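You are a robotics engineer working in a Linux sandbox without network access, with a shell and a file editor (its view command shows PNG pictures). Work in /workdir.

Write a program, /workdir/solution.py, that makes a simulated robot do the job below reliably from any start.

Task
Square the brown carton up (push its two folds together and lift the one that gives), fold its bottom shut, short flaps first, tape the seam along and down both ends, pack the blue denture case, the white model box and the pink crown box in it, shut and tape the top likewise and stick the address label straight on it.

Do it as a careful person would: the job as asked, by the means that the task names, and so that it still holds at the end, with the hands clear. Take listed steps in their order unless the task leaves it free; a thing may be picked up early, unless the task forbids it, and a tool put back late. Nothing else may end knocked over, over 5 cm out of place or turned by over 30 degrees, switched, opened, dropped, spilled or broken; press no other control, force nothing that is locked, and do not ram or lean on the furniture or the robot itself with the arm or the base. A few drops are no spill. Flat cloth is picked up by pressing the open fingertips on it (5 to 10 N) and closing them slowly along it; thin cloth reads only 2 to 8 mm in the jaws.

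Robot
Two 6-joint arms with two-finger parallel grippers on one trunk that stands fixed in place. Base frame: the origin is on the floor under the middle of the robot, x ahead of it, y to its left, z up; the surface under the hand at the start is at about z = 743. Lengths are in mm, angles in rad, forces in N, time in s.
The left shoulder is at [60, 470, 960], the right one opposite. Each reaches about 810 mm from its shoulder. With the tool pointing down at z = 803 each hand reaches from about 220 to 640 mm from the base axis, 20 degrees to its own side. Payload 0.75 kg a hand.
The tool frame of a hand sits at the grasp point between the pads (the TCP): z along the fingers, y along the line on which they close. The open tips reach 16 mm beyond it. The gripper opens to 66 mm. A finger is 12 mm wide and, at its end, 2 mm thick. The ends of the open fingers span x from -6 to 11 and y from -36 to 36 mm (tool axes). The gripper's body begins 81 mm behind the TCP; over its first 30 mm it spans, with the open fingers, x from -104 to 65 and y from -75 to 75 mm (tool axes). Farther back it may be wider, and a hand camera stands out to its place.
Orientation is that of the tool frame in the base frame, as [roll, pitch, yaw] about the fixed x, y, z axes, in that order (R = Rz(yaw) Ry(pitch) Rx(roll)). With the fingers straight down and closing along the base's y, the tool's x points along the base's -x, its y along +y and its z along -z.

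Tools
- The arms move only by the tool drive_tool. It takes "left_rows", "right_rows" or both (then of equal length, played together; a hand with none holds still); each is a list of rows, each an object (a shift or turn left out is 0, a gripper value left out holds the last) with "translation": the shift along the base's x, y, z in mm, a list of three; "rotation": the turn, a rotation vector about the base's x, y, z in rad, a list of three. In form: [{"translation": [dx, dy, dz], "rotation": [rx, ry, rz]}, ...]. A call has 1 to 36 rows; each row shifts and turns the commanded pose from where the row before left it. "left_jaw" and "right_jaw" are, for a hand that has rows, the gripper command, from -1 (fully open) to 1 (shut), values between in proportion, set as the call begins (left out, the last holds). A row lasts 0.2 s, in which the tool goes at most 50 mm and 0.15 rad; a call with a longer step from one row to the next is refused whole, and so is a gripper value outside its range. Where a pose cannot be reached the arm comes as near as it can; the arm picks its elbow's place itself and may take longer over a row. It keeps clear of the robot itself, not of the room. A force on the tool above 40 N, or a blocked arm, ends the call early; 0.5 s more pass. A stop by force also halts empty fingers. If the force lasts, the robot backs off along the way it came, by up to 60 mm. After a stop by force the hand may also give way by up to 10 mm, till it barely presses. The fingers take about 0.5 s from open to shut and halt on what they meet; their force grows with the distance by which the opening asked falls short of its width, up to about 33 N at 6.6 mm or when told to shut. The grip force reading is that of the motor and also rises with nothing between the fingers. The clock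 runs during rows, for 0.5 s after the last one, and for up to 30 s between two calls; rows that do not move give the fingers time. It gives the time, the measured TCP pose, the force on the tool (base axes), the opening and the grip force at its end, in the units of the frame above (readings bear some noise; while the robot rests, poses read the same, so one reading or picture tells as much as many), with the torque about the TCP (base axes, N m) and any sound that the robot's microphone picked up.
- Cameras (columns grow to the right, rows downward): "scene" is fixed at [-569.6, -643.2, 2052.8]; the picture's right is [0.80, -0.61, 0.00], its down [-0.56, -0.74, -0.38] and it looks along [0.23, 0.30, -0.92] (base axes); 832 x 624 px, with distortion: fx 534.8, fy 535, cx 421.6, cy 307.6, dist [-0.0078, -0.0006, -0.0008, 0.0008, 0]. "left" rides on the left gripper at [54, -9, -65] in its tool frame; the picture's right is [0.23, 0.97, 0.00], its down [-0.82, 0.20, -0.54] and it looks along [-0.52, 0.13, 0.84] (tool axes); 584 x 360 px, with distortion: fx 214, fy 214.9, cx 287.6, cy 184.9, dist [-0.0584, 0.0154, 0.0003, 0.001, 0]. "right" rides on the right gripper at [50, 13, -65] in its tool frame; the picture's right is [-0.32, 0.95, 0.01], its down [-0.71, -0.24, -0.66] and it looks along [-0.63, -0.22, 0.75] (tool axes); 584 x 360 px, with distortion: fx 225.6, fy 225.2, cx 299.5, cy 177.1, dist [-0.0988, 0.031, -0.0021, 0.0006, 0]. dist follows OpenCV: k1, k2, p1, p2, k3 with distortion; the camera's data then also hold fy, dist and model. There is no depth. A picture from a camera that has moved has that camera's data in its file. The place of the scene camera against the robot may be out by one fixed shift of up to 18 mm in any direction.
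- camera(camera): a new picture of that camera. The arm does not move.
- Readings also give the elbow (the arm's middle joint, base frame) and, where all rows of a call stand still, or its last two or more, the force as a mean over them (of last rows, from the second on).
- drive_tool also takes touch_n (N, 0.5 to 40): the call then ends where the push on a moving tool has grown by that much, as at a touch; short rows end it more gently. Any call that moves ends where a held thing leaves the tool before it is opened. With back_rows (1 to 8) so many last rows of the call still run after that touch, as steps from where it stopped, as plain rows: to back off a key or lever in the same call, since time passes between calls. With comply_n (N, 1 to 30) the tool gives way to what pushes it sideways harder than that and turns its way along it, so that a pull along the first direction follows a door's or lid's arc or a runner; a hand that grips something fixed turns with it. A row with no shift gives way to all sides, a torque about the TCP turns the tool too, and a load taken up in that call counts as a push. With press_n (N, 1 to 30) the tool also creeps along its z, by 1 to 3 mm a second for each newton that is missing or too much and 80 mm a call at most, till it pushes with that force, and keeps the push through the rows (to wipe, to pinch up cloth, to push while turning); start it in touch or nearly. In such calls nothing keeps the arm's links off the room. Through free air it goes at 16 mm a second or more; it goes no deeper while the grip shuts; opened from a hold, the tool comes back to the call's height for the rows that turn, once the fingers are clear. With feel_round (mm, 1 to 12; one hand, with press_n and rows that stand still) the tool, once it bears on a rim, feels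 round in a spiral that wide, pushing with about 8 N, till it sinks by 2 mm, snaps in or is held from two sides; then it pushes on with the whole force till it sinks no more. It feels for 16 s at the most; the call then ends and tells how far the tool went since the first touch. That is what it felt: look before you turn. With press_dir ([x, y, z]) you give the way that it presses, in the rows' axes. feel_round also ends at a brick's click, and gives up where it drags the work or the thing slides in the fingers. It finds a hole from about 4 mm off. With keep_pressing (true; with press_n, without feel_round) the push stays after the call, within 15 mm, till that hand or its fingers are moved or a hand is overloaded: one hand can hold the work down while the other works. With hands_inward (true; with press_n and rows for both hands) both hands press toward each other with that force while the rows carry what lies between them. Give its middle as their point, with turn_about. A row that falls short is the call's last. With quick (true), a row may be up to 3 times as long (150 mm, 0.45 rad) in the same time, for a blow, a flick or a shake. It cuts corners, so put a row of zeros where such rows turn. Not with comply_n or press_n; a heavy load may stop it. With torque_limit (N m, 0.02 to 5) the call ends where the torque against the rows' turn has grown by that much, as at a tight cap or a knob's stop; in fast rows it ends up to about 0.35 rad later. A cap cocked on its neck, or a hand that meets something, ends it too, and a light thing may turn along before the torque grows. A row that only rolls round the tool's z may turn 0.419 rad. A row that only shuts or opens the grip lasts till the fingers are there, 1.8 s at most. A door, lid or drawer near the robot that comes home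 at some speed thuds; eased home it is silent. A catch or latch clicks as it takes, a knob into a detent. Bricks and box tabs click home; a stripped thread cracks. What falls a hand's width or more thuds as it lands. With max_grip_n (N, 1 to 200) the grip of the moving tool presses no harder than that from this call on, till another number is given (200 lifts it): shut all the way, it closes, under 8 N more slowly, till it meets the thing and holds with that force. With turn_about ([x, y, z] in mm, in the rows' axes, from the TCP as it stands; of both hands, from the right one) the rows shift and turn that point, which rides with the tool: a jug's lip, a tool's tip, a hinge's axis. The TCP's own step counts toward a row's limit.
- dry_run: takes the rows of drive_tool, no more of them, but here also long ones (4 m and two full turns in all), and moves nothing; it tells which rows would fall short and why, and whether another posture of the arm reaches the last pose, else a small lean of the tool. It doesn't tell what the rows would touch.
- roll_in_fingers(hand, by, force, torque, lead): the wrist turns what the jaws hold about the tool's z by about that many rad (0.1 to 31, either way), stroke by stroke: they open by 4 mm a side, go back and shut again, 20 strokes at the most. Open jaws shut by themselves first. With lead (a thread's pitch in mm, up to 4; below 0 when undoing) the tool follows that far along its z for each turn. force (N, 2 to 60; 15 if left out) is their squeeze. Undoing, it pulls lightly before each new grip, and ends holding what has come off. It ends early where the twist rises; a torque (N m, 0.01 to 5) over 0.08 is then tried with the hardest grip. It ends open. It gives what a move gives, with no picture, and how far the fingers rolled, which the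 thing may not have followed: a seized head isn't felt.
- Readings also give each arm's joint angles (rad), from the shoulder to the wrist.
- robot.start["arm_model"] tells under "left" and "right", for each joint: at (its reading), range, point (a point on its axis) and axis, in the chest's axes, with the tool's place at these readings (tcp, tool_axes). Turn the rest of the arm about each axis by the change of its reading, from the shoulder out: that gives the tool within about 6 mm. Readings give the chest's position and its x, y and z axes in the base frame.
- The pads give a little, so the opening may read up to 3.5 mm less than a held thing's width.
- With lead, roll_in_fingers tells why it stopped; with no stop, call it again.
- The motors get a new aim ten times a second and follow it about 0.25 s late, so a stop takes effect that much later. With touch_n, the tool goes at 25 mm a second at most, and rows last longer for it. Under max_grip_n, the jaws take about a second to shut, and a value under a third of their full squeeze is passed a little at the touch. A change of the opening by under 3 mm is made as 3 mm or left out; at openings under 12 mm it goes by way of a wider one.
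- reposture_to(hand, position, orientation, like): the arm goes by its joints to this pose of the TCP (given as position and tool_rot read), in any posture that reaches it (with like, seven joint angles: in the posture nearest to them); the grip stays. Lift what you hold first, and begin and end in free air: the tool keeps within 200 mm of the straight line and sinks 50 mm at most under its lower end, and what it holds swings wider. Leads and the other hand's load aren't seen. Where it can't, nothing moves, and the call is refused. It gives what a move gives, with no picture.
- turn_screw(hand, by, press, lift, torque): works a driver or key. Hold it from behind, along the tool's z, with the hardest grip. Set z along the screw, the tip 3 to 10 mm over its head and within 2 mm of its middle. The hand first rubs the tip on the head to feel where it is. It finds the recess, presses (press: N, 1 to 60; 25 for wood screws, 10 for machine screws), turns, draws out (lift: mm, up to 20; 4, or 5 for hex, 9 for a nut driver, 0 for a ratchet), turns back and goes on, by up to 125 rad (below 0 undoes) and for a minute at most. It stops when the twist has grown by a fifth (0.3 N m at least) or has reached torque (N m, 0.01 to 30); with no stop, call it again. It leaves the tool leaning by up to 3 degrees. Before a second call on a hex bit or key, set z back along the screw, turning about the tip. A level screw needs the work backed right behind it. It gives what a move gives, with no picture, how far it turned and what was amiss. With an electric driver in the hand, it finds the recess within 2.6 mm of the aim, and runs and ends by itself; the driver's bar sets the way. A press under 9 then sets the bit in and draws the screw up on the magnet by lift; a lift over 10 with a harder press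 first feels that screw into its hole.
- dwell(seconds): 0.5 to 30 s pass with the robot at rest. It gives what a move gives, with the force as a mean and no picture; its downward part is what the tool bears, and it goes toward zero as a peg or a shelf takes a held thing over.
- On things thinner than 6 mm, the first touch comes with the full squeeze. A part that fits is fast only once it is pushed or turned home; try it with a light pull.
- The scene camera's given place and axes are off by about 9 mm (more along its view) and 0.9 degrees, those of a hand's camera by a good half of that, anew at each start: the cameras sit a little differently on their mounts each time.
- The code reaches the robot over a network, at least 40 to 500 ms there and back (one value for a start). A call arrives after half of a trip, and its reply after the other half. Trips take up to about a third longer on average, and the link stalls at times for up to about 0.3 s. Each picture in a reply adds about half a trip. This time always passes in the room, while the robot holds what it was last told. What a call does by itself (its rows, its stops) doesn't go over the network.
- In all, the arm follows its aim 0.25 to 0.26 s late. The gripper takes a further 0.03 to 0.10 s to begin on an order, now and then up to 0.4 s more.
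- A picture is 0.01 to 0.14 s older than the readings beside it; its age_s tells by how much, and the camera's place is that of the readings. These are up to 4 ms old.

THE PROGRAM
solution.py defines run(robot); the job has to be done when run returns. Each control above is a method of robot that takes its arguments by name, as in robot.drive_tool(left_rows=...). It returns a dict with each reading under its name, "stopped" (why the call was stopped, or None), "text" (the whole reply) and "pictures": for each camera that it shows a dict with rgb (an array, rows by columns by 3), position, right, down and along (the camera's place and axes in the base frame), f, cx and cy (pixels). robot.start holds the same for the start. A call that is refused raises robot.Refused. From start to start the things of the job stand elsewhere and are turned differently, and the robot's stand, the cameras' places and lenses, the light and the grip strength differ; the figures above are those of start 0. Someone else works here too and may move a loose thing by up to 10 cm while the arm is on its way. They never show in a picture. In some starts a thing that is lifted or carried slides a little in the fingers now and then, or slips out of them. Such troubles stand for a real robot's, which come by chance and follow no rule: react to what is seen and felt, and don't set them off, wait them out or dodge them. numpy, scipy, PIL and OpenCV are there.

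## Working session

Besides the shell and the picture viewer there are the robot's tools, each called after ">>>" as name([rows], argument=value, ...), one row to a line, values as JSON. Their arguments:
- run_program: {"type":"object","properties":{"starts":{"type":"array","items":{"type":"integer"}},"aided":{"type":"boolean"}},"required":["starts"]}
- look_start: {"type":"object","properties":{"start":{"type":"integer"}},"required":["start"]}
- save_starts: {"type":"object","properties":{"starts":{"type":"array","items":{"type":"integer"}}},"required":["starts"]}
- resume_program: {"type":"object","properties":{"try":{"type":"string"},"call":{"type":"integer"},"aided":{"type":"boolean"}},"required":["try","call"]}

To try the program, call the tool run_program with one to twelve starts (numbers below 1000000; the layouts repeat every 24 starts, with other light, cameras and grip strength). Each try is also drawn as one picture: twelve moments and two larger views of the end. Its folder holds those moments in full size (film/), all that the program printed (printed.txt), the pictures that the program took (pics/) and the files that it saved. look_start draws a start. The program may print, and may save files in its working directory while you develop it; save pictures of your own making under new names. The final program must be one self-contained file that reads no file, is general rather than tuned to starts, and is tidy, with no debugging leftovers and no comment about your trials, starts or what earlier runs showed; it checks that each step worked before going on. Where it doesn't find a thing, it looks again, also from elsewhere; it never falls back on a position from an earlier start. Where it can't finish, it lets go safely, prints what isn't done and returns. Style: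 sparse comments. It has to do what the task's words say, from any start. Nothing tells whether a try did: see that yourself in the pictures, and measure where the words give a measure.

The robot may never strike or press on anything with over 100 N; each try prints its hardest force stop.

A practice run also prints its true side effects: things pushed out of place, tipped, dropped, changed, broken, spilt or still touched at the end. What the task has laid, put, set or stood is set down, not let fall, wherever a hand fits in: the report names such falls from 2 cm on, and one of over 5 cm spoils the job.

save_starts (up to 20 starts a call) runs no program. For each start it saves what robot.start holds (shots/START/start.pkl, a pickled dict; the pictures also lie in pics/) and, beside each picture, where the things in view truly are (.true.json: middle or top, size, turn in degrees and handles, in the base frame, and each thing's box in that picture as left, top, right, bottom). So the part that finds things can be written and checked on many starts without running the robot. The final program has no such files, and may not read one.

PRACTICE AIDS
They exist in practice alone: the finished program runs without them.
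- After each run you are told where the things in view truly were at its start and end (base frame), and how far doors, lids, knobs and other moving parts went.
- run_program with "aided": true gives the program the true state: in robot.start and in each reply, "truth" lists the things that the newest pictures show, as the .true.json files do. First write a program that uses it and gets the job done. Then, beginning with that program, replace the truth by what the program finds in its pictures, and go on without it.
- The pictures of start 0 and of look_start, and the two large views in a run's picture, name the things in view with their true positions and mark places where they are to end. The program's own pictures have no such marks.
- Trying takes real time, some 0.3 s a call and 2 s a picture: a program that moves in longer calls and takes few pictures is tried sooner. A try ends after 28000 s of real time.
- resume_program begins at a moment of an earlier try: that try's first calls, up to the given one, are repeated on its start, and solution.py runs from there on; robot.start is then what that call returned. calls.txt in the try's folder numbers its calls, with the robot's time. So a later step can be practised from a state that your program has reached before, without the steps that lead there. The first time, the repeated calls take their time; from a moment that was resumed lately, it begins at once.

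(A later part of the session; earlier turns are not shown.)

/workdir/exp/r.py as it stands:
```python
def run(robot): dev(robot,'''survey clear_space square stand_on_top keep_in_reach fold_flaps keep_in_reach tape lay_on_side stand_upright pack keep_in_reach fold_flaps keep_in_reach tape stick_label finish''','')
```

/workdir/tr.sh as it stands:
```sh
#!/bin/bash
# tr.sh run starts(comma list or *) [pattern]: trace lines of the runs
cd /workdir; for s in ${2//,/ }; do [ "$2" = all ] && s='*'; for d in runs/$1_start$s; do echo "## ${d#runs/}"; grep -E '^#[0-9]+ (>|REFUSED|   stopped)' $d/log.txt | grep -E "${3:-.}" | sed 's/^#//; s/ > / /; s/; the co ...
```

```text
truly, at the start (base frame, mm): brown carton middle [425.0, 26.0, 732.0], turned -72.0 degrees; blue denture case middle [333.0, 254.0, 749.0], turned -98.0 degrees; brown carton inside top [387.0, 14.0, 804.0], turned -72.0 degrees; white model box middle [422.0, 238.0, 752.0], turned 172.0 degrees; pink crown box middle [562.0, 271.0, 742.0], turned 80.0 degrees; address label middle [691.0, 229.0, 805.0], turned -100.0 degrees; brass thumb nut middle [565.0, 537.0, 856.0], turned -107.0 degrees; brown carton left bottom flap middle [342.0, 31.0, 738.0], turned to 0.0 degrees (shut 90.0, open 0.0); brown carton front bottom flap middle [347.0, 1.0, 732.0], turned to 0.0 degrees (shut 90.0, open 0.0); new pink lower denture middle [504.0, 436.0, 741.0], turned -91.0 degrees; brown carton back bottom flap middle [391.0, -132.0, 741.0], turned to 0.0 degrees (shut 90.0, open 0.0); brown carton left wall middle [415.0, 55.0, 738.0], turned to 2.0 degrees (shut 90.0, open 0.0); blue upper cast middle [524.0, 606.0, 832.0], turned -107.0 degrees; articulator top plate middle [546.0, 599.0, 851.0], turned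 -107.0 degrees; brown carton back wall middle [468.0, -107.0, 741.0], turned to 178.0 degrees (shut 90.0, open 0.0); pink upper denture middle [518.0, 607.0, 804.0], turned -107.0 degrees
truly, at the end (base frame, mm): brown carton middle [457.0, -76.0, 777.0], turned -87.0 degrees; address label middle [407.0, -81.0, 825.0], turned -179.0 degrees; white felt cone middle [310.0, -473.0, 754.0], turned 83.0 degrees; grey felt cone middle [297.0, -525.0, 750.0], turned 135.0 degrees; blue felt cone middle [341.0, -405.0, 746.0], turned 101.0 degrees; brass thumb nut middle [565.0, 537.0, 856.0], turned -107.0 degrees; yellow mop wheel middle [423.0, -495.0, 736.0], turned 62.0 degrees; blue upper cast middle [524.0, 606.0, 832.0], turned -107.0 degrees; black brush wheel middle [415.0, -424.0, 736.0], turned 88.0 degrees; articulator top plate middle [546.0, 599.0, 851.0], turned -107.0 degrees; pink upper denture middle [518.0, 607.0, 804.0], turned -107.0 degrees; cracked brown lower denture middle [518.0, 607.0, 783.0], turned -107.0 degrees; orange towel middle [435.0, -654.0, 752.0], its own corners [[363.0, -613.0, 754.0], [308.0, -687.0, 775.0], [537.0, -741.0, 771.0], [579.0, -569.0, 776.0]], 37% lying open; new pink lower denture middle [504.0, 436.0, 741.0], turned -91.0 degrees; brass thumb nut middle [596.0, 640.0, 856.0], turned -107.0 degrees; steel tray middle [439.0, -652.0, 741.0], turned -92.0 degrees
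truly, parts that move: brown carton left bottom flap turns from 90 (shut) to 0 (open) degrees: 0 at the start, 0 to 116.3 on the way, 89.7 at the end; brown carton front bottom flap turns from 90 (shut) to 0 (open) degrees: 0 at the start, -0.1 to 90.3 on the way, 90 at the end; brown carton back bottom flap turns from 90 (shut) to 0 (open) degrees: 0 at the start, -0.4 to 90.3 on the way, 90 at the end; brown carton left wall turns from 90 (shut) to 0 (open) degrees: 2 at the start, 2 to 135 on the way, 89.3 at the end; brown carton back wall turns from 90 (shut) to 0 (open) degrees: 178 at the start, 45 to 178 on the way, 90.7 at the end; brown carton left top flap turns from 90 (shut) to 0 (open) degrees: 0 at the start, 0 to 106.3 on the way, 90 at the end; brown carton front top flap turns from 90 (shut) to 0 (open) degrees: 0 at the start, -0.8 to 90.3 on the way, 90.3 at the end; brown carton back top flap turns from 90 (shut) to 0 (open) degrees: 0 at the start, -0.8 to 90.3 on the way, 90.3 at the end

start 72: the program ran to its end; ended at 1741 s after 943 calls; force stops 0; side effects: none; picture: runs/089_start72/film.png
truly, at the start (base frame, mm): brown carton middle [358.0, -178.0, 745.0], turned -73.0 degrees; blue denture case middle [456.0, 15.0, 762.0], turned -166.0 degrees; brown carton inside top [320.0, -190.0, 817.0], turned -73.0 degrees; white model box middle [444.0, 138.0, 767.0], turned 128.0 degrees; pink crown box middle [596.0, -65.0, 756.0], turned -136.0 degrees; address label middle [598.0, 67.0, 819.0], turned -82.0 degrees; new pink lower denture middle [413.0, 259.0, 753.0], turned -132.0 degrees; brown carton back bottom flap middle [322.0, -336.0, 754.0], turned to 0.0 degrees (shut 90.0, open 0.0); brown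 carton back wall middle [400.0, -312.0, 754.0], turned to 178.0 degrees (shut 90.0, open 0.0); brown carton front bottom flap middle [281.0, -202.0, 745.0], turned to 0.0 degrees (shut 90.0, open 0.0); brown carton left bottom flap middle [275.0, -172.0, 751.0], turned to 0.0 degrees (shut 90.0, open 0.0); brown carton left wall middle [349.0, -149.0, 751.0], turned to 2.0 degrees (shut 90.0, open 0.0); brown carton left top flap middle [423.0, -126.0, 751.0], turned to 0.0 degrees (shut 90.0, open 0.0); brown carton right bottom flap middle [335.0, -363.0, 748.0], turned to -0.0 degrees (shut 90.0, open 0.0); brown carton right wall middle [409.0, -341.0, 748.0], turned to 2.0 degrees (shut 90.0, open 0.0); brown carton back top flap middle [477.0, -288.0, 754.0], turned to 0.0 degrees (shut 90.0, open 0.0)
truly, at the end (base frame, mm): brown carton middle [448.0, -128.0, 791.0], turned -89.0 degrees; address label middle [397.0, -130.0, 838.0], turned -179.0 degrees; brass thumb nut middle [498.0, 478.0, 859.0], turned -91.0 degrees; articulator top plate middle [464.0, 429.0, 854.0], turned -91.0 degrees; brass thumb nut middle [497.0, 379.0, 859.0], turned -91.0 degrees; blue felt cone middle [315.0, -619.0, 760.0], turned 55.0 degrees; black brush wheel middle [373.0, -594.0, 749.0], turned 143.0 degrees; articulator frame middle [454.0, 429.0, 803.0], turned -91.0 degrees; white felt cone middle [373.0, -662.0, 767.0], turned 87.0 degrees; brown carton right top flap middle [377.0, -196.0, 833.0], turned to 90.0 degrees (shut 90.0, open 0.0); brown carton right wall middle [377.0, -232.0, 791.0], turned to 89.3 degrees (shut 90.0, open 0.0); grey felt cone middle [335.0, -707.0, 763.0], turned 102.0 degrees; red tape gun middle [526.0, -455.0, 772.0], turned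 19.0 degrees; red scrap tray middle [474.0, 631.0, 754.0], turned -41.0 degrees; yellow mop wheel middle [446.0, -700.0, 749.0], turned 114.0 degrees; brown carton back top flap middle [340.0, -131.0, 836.0], turned to 90.3 degrees (shut 90.0, open 0.0)
truly, parts that move: brown carton back bottom flap turns from 90 (shut) to 0 (open) degrees: 0 at the start, 0 to 90.3 on the way, 90 at the end; brown carton back wall turns from 90 (shut) to 0 (open) degrees: 178 at the start, 45 to 178 on the way, 90.7 at the end; brown carton front bottom flap turns from 90 (shut) to 0 (open) degrees: 0 at the start, 0 to 90.3 on the way, 90 at the end; brown carton left bottom flap turns from 90 (shut) to 0 (open) degrees: 0 at the start, 0 to 102.2 on the way, 89.7 at the end; brown carton left wall turns from 90 (shut) to 0 (open) degrees: 2 at the start, 2 to 135 on the way, 89.3 at the end; brown carton left top flap turns from 90 (shut) to 0 (open) degrees: 0 at the start, 0 to 104.5 on the way, 90 at the end; brown carton right bottom flap turns from 90 (shut) to 0 (open) degrees: -0 at the start, -0 to 104.3 on the way, 89.7 at the end; brown carton right wall turns from 90 (shut) to 0 (open) degrees: 2 at the start, 2 to 135 on the way, 89.3 at the end

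start 74: the program ran to its end; ended at 2114 s after 1052 calls; force stops 0; side effects: none; picture: runs/089_start74/film.png
truly, at the start (base frame, mm): brown carton middle [392.0, 21.0, 734.0], turned -68.0 degrees; blue denture case middle [333.0, 179.0, 753.0], turned -154.0 degrees; brown carton inside top [355.0, 6.0, 806.0], turned -68.0 degrees; white model box middle [402.0, 317.0, 754.0], turned 158.0 degrees; pink crown box middle [442.0, 241.0, 744.0], turned 8.0 degrees; address label middle [517.0, 247.0, 807.0], turned -84.0 degrees; brown carton front bottom flap middle [317.0, -10.0, 734.0], turned to 0.0 degrees (shut 90.0, open 0.0); brown carton left bottom flap middle [309.0, 19.0, 740.0], turned to 0.0 degrees (shut 90.0, open 0.0); brown carton back bottom flap middle [370.0, -139.0, 743.0], turned to 0.0 degrees (shut 90.0, open 0.0); brown carton left wall middle [381.0, 49.0, 740.0], turned to 2.0 degrees (shut 90.0, open 0.0); brown carton back wall middle [445.0, -108.0, 743.0], turned to 178.0 degrees (shut 90.0, open 0.0); brown carton right bottom flap middle [385.0, -166.0, 736.0], turned to -0.0 degrees (shut 90.0, open 0.0); brown carton right wall middle [457.0, -136.0, 736.0], turned to 2.0 degrees (shut 90.0, open 0.0); brown carton left top flap middle [452.0, 78.0, 740.0], turned to 0.0 degrees (shut 90.0, open 0.0); brass thumb nut middle [447.0, 530.0, 849.0], turned -109.0 degrees; brown carton front top flap middle [467.0, 52.0, 734.0], turned to 0.0 degrees (shut 90.0, open 0.0)
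truly, at the end (base frame, mm): brown carton middle [464.0, -130.0, 780.0], turned -88.0 degrees; address label middle [414.0, -135.0, 827.0], turned -176.0 degrees; brass thumb nut middle [447.0, 530.0, 849.0], turned -109.0 degrees; articulator top plate middle [431.0, 588.0, 844.0], turned -109.0 degrees; blue upper cast middle [411.0, 596.0, 826.0], turned -109.0 degrees; pink upper denture middle [406.0, 597.0, 800.0], turned -109.0 degrees; brass thumb nut middle [479.0, 625.0, 849.0], turned -109.0 degrees; cracked brown lower denture middle [406.0, 597.0, 782.0], turned -109.0 degrees; white felt cone middle [390.0, -539.0, 756.0], turned 62.0 degrees; new pink lower denture middle [398.0, 425.0, 742.0], turned -61.0 degrees; blue felt cone middle [401.0, -398.0, 748.0], turned 97.0 degrees; grey felt cone middle [402.0, -598.0, 752.0], turned 86.0 degrees; black brush wheel middle [430.0, -470.0, 738.0], turned 118.0 degrees; articulator frame middle [422.0, 592.0, 793.0], turned -109.0 degrees; brown carton right top flap middle [394.0, -199.0, 821.0], turned to 90.0 degrees (shut 90.0, open 0.0); brown carton right wall middle [395.0, -235.0, 780.0], turned to 89.5 degrees (shut 90.0, open 0.0)
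truly, parts that move: brown carton front bottom flap turns from 90 (shut) to 0 (open) degrees: 0 at the start, 0 to 90.3 on the way, 90 at the end; brown carton left bottom flap turns from 90 (shut) to 0 (open) degrees: 0 at the start, 0 to 106.5 on the way, 89.7 at the end; brown carton back bottom flap turns from 90 (shut) to 0 (open) degrees: 0 at the start, 0 to 90.3 on the way, 90 at the end; brown carton left wall turns from 90 (shut) to 0 (open) degrees: 2 at the start, 2 to 135 on the way, 89.5 at the end; brown carton back wall turns from 90 (shut) to 0 (open) degrees: 178 at the start, 45 to 178 on the way, 90.5 at the end; brown carton right bottom flap turns from 90 (shut) to 0 (open) degrees: -0 at the start, -0 to 104.1 on the way, 89.7 at the end; brown carton right wall turns from 90 (shut) to 0 (open) degrees: 2 at the start, 2 to 135 on the way, 89.5 at the end; brown carton left top flap turns from 90 (shut) to 0 (open) degrees: 0 at the start, -0.7 to 102.8 on the way, 90 at the end

start 75: the program ran to its end; ended at 2268 s after 1110 calls; force stops 0; side effects: none; picture: runs/089_start75/film.png
truly, at the start (base frame, mm): brown carton middle [384.0, -32.0, 743.0], turned -72.0 degrees; blue denture case middle [373.0, 136.0, 761.0], turned 132.0 degrees; brown carton inside top [347.0, -44.0, 815.0], turned -72.0 degrees; white model box middle [559.0, 181.0, 765.0], turned -59.0 degrees; pink crown box middle [458.0, 172.0, 754.0], turned 147.0 degrees; address label middle [696.0, 163.0, 816.0], turned -87.0 degrees; brown carton front bottom flap middle [307.0, -57.0, 743.0], turned to 0.0 degrees (shut 90.0, open 0.0); brown carton back bottom flap middle [351.0, -190.0, 752.0], turned to 0.0 degrees (shut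 90.0, open 0.0); brown carton left bottom flap middle [301.0, -28.0, 749.0], turned to 0.0 degrees (shut 90.0, open 0.0); brown carton back wall middle [428.0, -164.0, 752.0], turned to 178.0 degrees (shut 90.0, open 0.0); brown carton left wall middle [375.0, -3.0, 749.0], turned to 2.0 degrees (shut 90.0, open 0.0); brown carton left top flap middle [448.0, 21.0, 749.0], turned to 0.0 degrees (shut 90.0, open 0.0); brown carton front top flap middle [461.0, -6.0, 743.0], turned to 0.0 degrees (shut 90.0, open 0.0); brown carton back top flap middle [506.0, -139.0, 752.0], turned to 0.0 degrees (shut 90.0, open 0.0); red tape gun middle [449.0, -366.0, 770.0], turned 13.0 degrees; blue upper cast middle [569.0, 527.0, 833.0], turned -91.0 degrees
truly, at the end (base frame, mm): brown carton middle [464.0, -107.0, 788.0], turned -83.0 degrees; address label middle [415.0, -115.0, 836.0], turned -173.0 degrees; white felt cone middle [271.0, -507.0, 764.0], turned 79.0 degrees; blue felt cone middle [282.0, -459.0, 757.0], turned 76.0 degrees; black brush wheel middle [336.0, -494.0, 747.0], turned 99.0 degrees; grey felt cone middle [259.0, -577.0, 761.0], turned 109.0 degrees; yellow mop wheel middle [373.0, -563.0, 747.0], turned 106.0 degrees; red tape gun middle [447.0, -365.0, 770.0], turned 14.0 degrees; blue upper cast middle [569.0, 527.0, 833.0], turned -91.0 degrees; pink upper denture middle [564.0, 527.0, 808.0], turned -90.0 degrees; articulator top plate middle [591.0, 527.0, 851.0], turned -90.0 degrees; cracked brown lower denture middle [564.0, 527.0, 790.0], turned -90.0 degrees; brown carton right top flap middle [400.0, -182.0, 830.0], turned to 90.0 degrees (shut 90.0, open 0.0); orange towel middle [396.0, -703.0, 762.0], its own corners [[364.0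, -622.0, 783.0], [294.0, -723.0, 766.0], [507.0, -807.0, 769.0], [522.0, -649.0, 748.0]], 36% lying open; brass thumb nut middle [623.0, 477.0, 855.0], turned -90.0 degrees; brown carton right wall middle [404.0, -218.0, 789.0], turned to 89.3 degrees (shut 90.0, open 0.0)
truly, parts that move: brown carton front bottom flap turns from 90 (shut) to 0 (open) degrees: 0 at the start, 0 to 90.3 on the way, 90 at the end; brown carton back bottom flap turns from 90 (shut) to 0 (open) degrees: 0 at the start, -0.1 to 90.3 on the way, 90 at the end; brown carton left bottom flap turns from 90 (shut) to 0 (open) degrees: 0 at the start, 0 to 105.5 on the way, 89.7 at the end; brown carton back wall turns from 90 (shut) to 0 (open) degrees: 178 at the start, 45 to 178 on the way, 90.7 at the end; brown carton left wall turns from 90 (shut) to 0 (open) degrees: 2 at the start, 2 to 135 on the way, 89.3 at the end; brown carton left top flap turns from 90 (shut) to 0 (open) degrees: 0 at the start, 0 to 102.7 on the way, 90 at the end; brown carton front top flap turns from 90 (shut) to 0 (open) degrees: 0 at the start, -1 to 90.4 on the way, 90.3 at the end; brown carton back top flap turns from 90 (shut) to 0 (open) degrees: 0 at the start, -1.9 to 90.3 on the way, 90.3 at the end

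start 77: the program ran to its end; ended at 2287 s after 1066 calls; force stops 0; side effects: none; picture: runs/089_start77/film.png
truly, at the start (base frame, mm): brown carton middle [443.0, -34.0, 748.0], turned -87.0 degrees; blue denture case middle [515.0, 136.0, 766.0], turned -106.0 degrees; brown carton inside top [403.0, -36.0, 819.0], turned -87.0 degrees; white model box middle [395.0, 172.0, 771.0], turned -88.0 degrees; pink crown box middle [593.0, 104.0, 759.0], turned -155.0 degrees; address label middle [688.0, 146.0, 821.0], turned -74.0 degrees; brown carton left bottom flap middle [364.0, -8.0, 754.0], turned to 0.0 degrees (shut 90.0, open 0.0); brown carton left wall middle [441.0, -4.0, 754.0], turned to 2.0 degrees (shut 90.0, open 0.0); brown carton front bottom flap middle [362.0, -38.0, 748.0], turned to 0.0 degrees (shut 90.0, open 0.0); brown carton back bottom flap middle [368.0, -178.0, 757.0], turned to 0.0 degrees (shut 90.0, open 0.0); brown carton left top flap middle [519.0, 0.0, 754.0], turned to 0.0 degrees (shut 90.0, open 0.0); brown carton right bottom flap middle [374.0, -208.0, 750.0], turned to -0.0 degrees (shut 90.0, open 0.0); new pink lower denture middle [555.0, 370.0, 756.0], turned -56.0 degrees; brown carton front top flap middle [524.0, -30.0, 748.0], turned to 0.0 degrees (shut 90.0, open 0.0); brown carton back wall middle [450.0, -174.0, 757.0], turned to 178.0 degrees (shut 90.0, open 0.0); brown carton right wall middle [451.0, -204.0, 750.0], turned to 2.0 degrees (shut 90.0, open 0.0)
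truly, at the end (base frame, mm): brown carton middle [506.0, -111.0, 793.0], turned -84.0 degrees; address label middle [457.0, -118.0, 841.0], turned -175.0 degrees; white felt cone middle [403.0, -551.0, 770.0], turned 63.0 degrees; blue felt cone middle [457.0, -442.0, 762.0], turned 84.0 degrees; grey felt cone middle [470.0, -561.0, 766.0], turned 51.0 degrees; blue upper cast middle [590.0, 540.0, 838.0], turned -104.0 degrees; black brush wheel middle [523.0, -480.0, 752.0], turned 114.0 degrees; pink upper denture middle [585.0, 541.0, 812.0], turned -104.0 degrees; brass thumb nut middle [630.0, 479.0, 860.0], turned -104.0 degrees; yellow mop wheel middle [525.0, -552.0, 752.0], turned 99.0 degrees; articulator top plate middle [610.0, 534.0, 856.0], turned -104.0 degrees; cracked brown lower denture middle [585.0, 541.0, 794.0], turned -104.0 degrees; brown carton right top flap middle [441.0, -185.0, 835.0], turned to 90.0 degrees (shut 90.0, open 0.0); brown carton right wall middle [444.0, -220.0, 793.0], turned to 89.1 degrees (shut 90.0, open 0.0); new pink lower denture middle [555.0, 370.0, 756.0], turned -56.0 degrees; brass thumb nut middle [654.0, 574.0, 860.0], turned -104.0 degrees
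truly, parts that move: brown carton left bottom flap turns from 90 (shut) to 0 (open) degrees: 0 at the start, 0 to 105.3 on the way, 89.7 at the end; brown carton left wall turns from 90 (shut) to 0 (open) degrees: 2 at the start, 2 to 135 on the way, 89.1 at the end; brown carton front bottom flap turns from 90 (shut) to 0 (open) degrees: 0 at the start, 0 to 90.3 on the way, 90 at the end; brown carton back bottom flap turns from 90 (shut) to 0 (open) degrees: 0 at the start, 0 to 90.3 on the way, 90 at the end; brown carton left top flap turns from 90 (shut) to 0 (open) degrees: 0 at the start, 0 to 100.7 on the way, 90 at the end; brown carton right bottom flap turns from 90 (shut) to 0 (open) degrees: -0 at the start, -0 to 104.5 on the way, 89.7 at the end; brown carton front top flap turns from 90 (shut) to 0 (open) degrees: 0 at the start, -0.9 to 90.3 on the way, 90.3 at the end; brown carton back wall turns from 90 (shut) to 0 (open) degrees: 178 at the start, 45 to 178 on the way, 90.9 at the end

start 80: the program ran to its end; ended at 1745 s after 975 calls; force stops 0; side effects: none; picture: runs/089_start80/film.png
truly, at the start (base frame, mm): brown carton middle [405.0, -24.0, 736.0], turned -99.0 degrees; blue denture case middle [485.0, 178.0, 755.0], turned 63.0 degrees; brown carton inside top [366.0, -18.0, 808.0], turned -99.0 degrees; white model box middle [387.0, 190.0, 758.0], turned 83.0 degrees; pink crown box middle [571.0, -89.0, 747.0], turned -140.0 degrees; address label middle [641.0, 130.0, 810.0], turned -93.0 degrees; brown carton left bottom flap middle [333.0, 18.0, 743.0], turned to 0.0 degrees (shut 90.0, open 0.0); brown carton left wall middle [409.0, 6.0, 743.0], turned to 2.0 degrees (shut 90.0, open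 0.0); brown carton front bottom flap middle [324.0, -11.0, 736.0], turned to 0.0 degrees (shut 90.0, open 0.0); brown carton back bottom flap middle [303.0, -149.0, 745.0], turned to 0.0 degrees (shut 90.0, open 0.0); brown carton right bottom flap middle [302.0, -180.0, 739.0], turned to -0.0 degrees (shut 90.0, open 0.0); brown carton back wall middle [383.0, -162.0, 745.0], turned to 178.0 degrees (shut 90.0, open 0.0); brown carton left top flap middle [486.0, -6.0, 743.0], turned to 0.0 degrees (shut 90.0, open 0.0); brown carton front top flap middle [485.0, -36.0, 736.0], turned to 0.0 degrees (shut 90.0, open 0.0); brown carton back top flap middle [464.0, -174.0, 745.0], turned to 0.0 degrees (shut 90.0, open 0.0); new pink lower denture middle [558.0, 366.0, 744.0], turned -153.0 degrees
truly, at the end (base frame, mm): brown carton middle [457.0, -156.0, 782.0], turned -89.0 degrees; address label middle [405.0, -160.0, 829.0], turned 180.0 degrees; white felt cone middle [254.0, -483.0, 759.0], turned 63.0 degrees; black brush wheel middle [344.0, -467.0, 740.0], turned 117.0 degrees; blue felt cone middle [230.0, -425.0, 751.0], turned 40.0 degrees; yellow mop wheel middle [323.0, -553.0, 740.0], turned 64.0 degrees; grey felt cone middle [207.0, -591.0, 755.0], turned 42.0 degrees; red tape gun middle [408.0, -347.0, 763.0], turned 20.0 degrees; brown carton right top flap middle [386.0, -224.0, 824.0], turned to 90.0 degrees (shut 90.0, open 0.0); brown carton right wall middle [386.0, -259.0, 782.0], turned to 89.7 degrees (shut 90.0, open 0.0); orange towel middle [335.0, -699.0, 756.0], its own corners [[294.0, -611.0, 787.0], [212.0, -717.0, 763.0], [436.0, -812.0, 769.0], [496.0, -674.0, 774.0]], 38% lying open; steel tray middle [339.0, -700.0, 745.0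], turned -100.0 degrees; brown carton back top flap middle [349.0, -158.0, 827.0], turned to 90.3 degrees (shut 90.0, open 0.0); blue upper cast middle [628.0, 502.0, 826.0], turned -60.0 degrees; pink upper denture middle [624.0, 499.0, 801.0], turned -60.0 degrees; brass thumb nut middle [650.0, 571.0, 848.0], turned -60.0 degrees
truly, parts that move: brown carton left bottom flap turns from 90 (shut) to 0 (open) degrees: 0 at the start, 0 to 102.9 on the way, 89.7 at the end; brown carton left wall turns from 90 (shut) to 0 (open) degrees: 2 at the start, 2 to 135 on the way, 89.7 at the end; brown carton front bottom flap turns from 90 (shut) to 0 (open) degrees: 0 at the start, 0 to 90.3 on the way, 90 at the end; brown carton back bottom flap turns from 90 (shut) to 0 (open) degrees: 0 at the start, 0 to 90.3 on the way, 90 at the end; brown carton right bottom flap turns from 90 (shut) to 0 (open) degrees: -0 at the start, -0 to 105.8 on the way, 89.7 at the end; brown carton back wall turns from 90 (shut) to 0 (open) degrees: 178 at the start, 45 to 178 on the way, 90.3 at the end; brown carton left top flap turns from 90 (shut) to 0 (open) degrees: 0 at the start, 0 to 101.2 on the way, 90 at the end; brown carton front top flap turns from 90 (shut) to 0 (open) degrees: 0 at the start, -1.5 to 90.3 on the way, 90.3 at the end
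```

```bash
cd /workdir && ./tr.sh 089 all 'trouble|FAILED|again|bare|inside' | cut -c1-200 | head -120; wc -l src/*.py; cat mk.sh; cat go.sh; cat ALL
```

```text
## 089_start33
351 bare -144..-112 -96..0 112..144
416 bare
545 inside white model box [-44.  19.   6.] 0.79
626 inside blue denture case [44. 28.  6.] 0.66
632 trouble the pink crown box is not where it was ['<lambda>', 'bring_near', 'move_box', 'pick_up', 'confirm']
705 inside pink crown box [44. 53.  6.] 0.44
861 bare -132..-112 -96..16 112..144
885 climb again
888 climb again
891 climb again
893 climb again
896 climb again
902 stroke again
908 stroke again
911 stroke again
917 stroke again
921 stroke again
962 bare -64..12
1054 bare
## 089_start46
411 bare -144..-112 -96..-4 112..144
489 bare
618 inside blue denture case [-43.  22.   6.] 0.72
681 inside white model box [44. 20.  6.] 0.79
746 inside pink crown box [-49.  51.   6.] 0.4
746 inside pink crown box [-41.  38.  44.] 0.95
882 trouble a thing has slipped out of the right hand ['<lambda>', 'tape_ends', 'take_gun', 'move', 'play', 'note', 'note']
903 bare -132..-112 -96..96 112..132
962 bare -132..-112 -96..-4 112..144
1039 bare
## 089_start47
365 bare -144..-112 -96..0 112..144
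447 bare
552 trouble the blue denture case is not where it was ['<lambda>', 'pack_box', 'pick_up', 'confirm']
605 inside blue denture case [-41.  18.   7.] 0.56
670 inside white model box [44. 21.  7.] 0.78
735 inside pink crown box [-52.  63.   7.] 0.4
735 inside pink crown box [-40.  41.  47.] 0.97
888 bare -132..-112 -96..-4 112..144
959 bare
## 089_start61
332 bare -144..-112 -96..-4 112..144
363 climb again
366 climb again
369 climb again
374 climb again
377 climb again
417 bare -144..-112
508 bare
643 inside blue denture case [-40.  14.   7.] 0.63
679 inside pink crown box [-47.  55.   7.] 0.41
753 inside white model box [46. 24.  7.] 0.81
933 bare -132..-112 -96..16 112..144
1004 bare
## 089_start63
354 bare -144..-112 -96..0 112..144
421 bare
524 inside blue denture case [-42.  18.   7.] 0.78
557 inside white model box [43. 20.  7.] 0.86
595 inside pink crown box [-42.  57.   7.] 0.46
748 bare -132..-112 -96..16 112..144
825 bare
## 089_start65
327 bare -144..-112 -96..0 112..144
417 bare
548 inside blue denture case [-38.  17.   7.] 0.65
622 inside white model box [44. 16.  7.] 0.9
657 inside pink crown box [-46.  57.   6.] 0.5
841 bare -132..-112 -96..-4 112..144
959 bare
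## 089_start70
349 bare -144..-112 -96..-4 112..144
415 bare
540 inside blue denture case [-41.  20.   7.] 0.81
603 inside white model box [41. 20.  7.] 0.47
640 inside pink crown box [-36.  36.   7.] 0.61
795 bare -132..-112 -96..-4 112..144
898 bare
## 089_start72
314 bare -144..-112 -96..0 112..144
409 bare
511 inside blue denture case [-40.  14.   7.] 0.54
587 inside white model box [43. 20.  7.] 0.95
624 inside pink crown box [-37.  52.   7.] 0.41
784 bare -132..-112 -96..-4 112..144
873 bare
## 089_start74
407 bare -144..-112 -96..0 112..144
483 bare
610 inside blue denture case [-42.  23.   6.] 0.78
675 inside white model box [46. 18.  6.] 0.88
747 inside pink crown box [-48.  58.   6.] 0.55
905 bare -132..-112 -96..-4 112..144
982 bare
## 089_start75
366 bare -144..-112 -96..0 112..144
433 bare
539 trouble the blue denture case is not where it was ['<lambda>', 'pack_box', 'pick_up', 'confirm']
624 inside blue denture case [-42.  18.   7.] 0.74
700 inside white model box [45. 17.  7.] 0.84
771 inside pink crown box [-52.  45.   7.] 0.31
771 inside pink crown box [-42.  27.  45.] 0.91
945 bare -132..-112 -96..0 112..144
973 stroke again
977 stroke again
1040 bare
## 089_start77
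359 bare -144..-112 -96..0 112..144
388 stroke again
392 stroke again
452 bare
580 inside blue denture case [-41.  15.   7.] 0.76
592 trouble the white model box is not where it was ['<lambda>', 'bring_near', 'move_box', 'pick_up', 'confirm']
646 inside white model box [41. 22.  7.] 0.88
718 inside pink crown box [-53.  41.   7.] 0.47
898 bare -132..-112 -96..16 112..144
935 stroke again
939 stroke again
999 bare
   218 src/a_geom.py
   379 src/b_arm.py
    99 src/base0.py
   178 src/c_view.py
   130 src/d_fit.py
   215 src/e_things.py
   190 src/f_bench.py
   116 src/g_turn.py
   126 src/h_square.py
   117 src/i_fold.py
   295 src/j_tape.py
   229 src/k_pack.py
   103 src/l_label.py
    93 src/y_job.py
   107 src/z_dev.py
  2595 total
#!/bin/sh
# mk.sh [exp]: builds solution.py from src/[a-y]_*.py (+ dev harness and an experiment)
cd /workdir; cat src/[a-y]_*.py > solution.py
[ -n "$1" ] && cat src/z_dev.py exp/$1.py >> solution.py
python3 -m py_compile solution.py
#!/bin/sh
# go.sh 'steps' [state] : builds a dev solution
cd /workdir; ( [ -f exp/more.py ] && cat exp/more.py; echo "def run(robot): dev(robot,'''$1''','$2')" ) > exp/r.py; ./mk.sh r
survey clear_space square stand_on_top keep_in_reach fold_flaps keep_in_reach tape lay_on_side stand_upright pack keep_in_reach fold_flaps keep_in_reach tape stick_label
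```

```bash
cd /workdir && grep -n "trace\|true_grip\|truth" src/[a-y]_*.py | cut -c1-220
```

```text
src/c_view.py:163:    return points[(np.bincount(point, norm(miss, axis=1) < 1) >= 3) & (np.trace(doubt, axis1=1, axis2=2) < 60)]
src/f_bench.py:181:            trace('trouble', trouble, [f.name for f in traceback.extract_tb(trouble.__traceback__)[1:]])
src/g_turn.py:93:        trace('turn to', spot.p[:2], round(spot.yaw), round(margin))
src/g_turn.py:109:            trace('turn to', 'slide', spot.p[:2], round(spot.yaw), round(here), round(better))
src/h_square.py:105:                trace('unfold failed', slope, round(apart - norm(diagonal), 1))
src/j_tape.py:104:        trace('range', end, least, round(_))
src/j_tape.py:122:        trace('lay', round(margin), [round(deg(np.arccos(-p.R[2, 2]))) for p in (way[0], way[2], way[-1])])
src/j_tape.py:145:                trace('held', x.round(), round(share, 2), true_grip(self))
src/j_tape.py:177:            trace('stroke again')
src/j_tape.py:191:            trace('climb again')
src/j_tape.py:227:                trace('wall', z, round(self.right.lag @ rim.R[:, 0]), self.heard)
src/j_tape.py:271:                trace('bare', self.bare_spots())
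src/j_tape.py:288:                trace('bare', bare)
src/k_pack.py:110:        trace('picked', box.name, arm.name, box.x[4:].round(), arm.width, len(down))
src/k_pack.py:162:        trace('pack', 'relay', box.name[:5], arm.name, round(deg(np.arccos(-grip.R[2, 2]))), spot.p[:2], round(margin))
src/k_pack.py:180:            trace('inside', box.name, place.round(), round(share, 2))
src/k_pack.py:222:                trace('pack', box.name[:5], plan[0].name, round(deg(np.arccos(-plan[1].R[2, 2]))), *plan[2:], round(margin))
src/l_label.py:58:            trace('held label', (seen - x).round(), round(share, 2))
src/l_label.py:67:        trace('label', pitch, roll, round(margin))
src/l_label.py:98:                trace('label at', (rim.inv() @ x[:3]).round(), round(wrap(x[3] - rim.yaw, 180), 1), round(share, 2))
```

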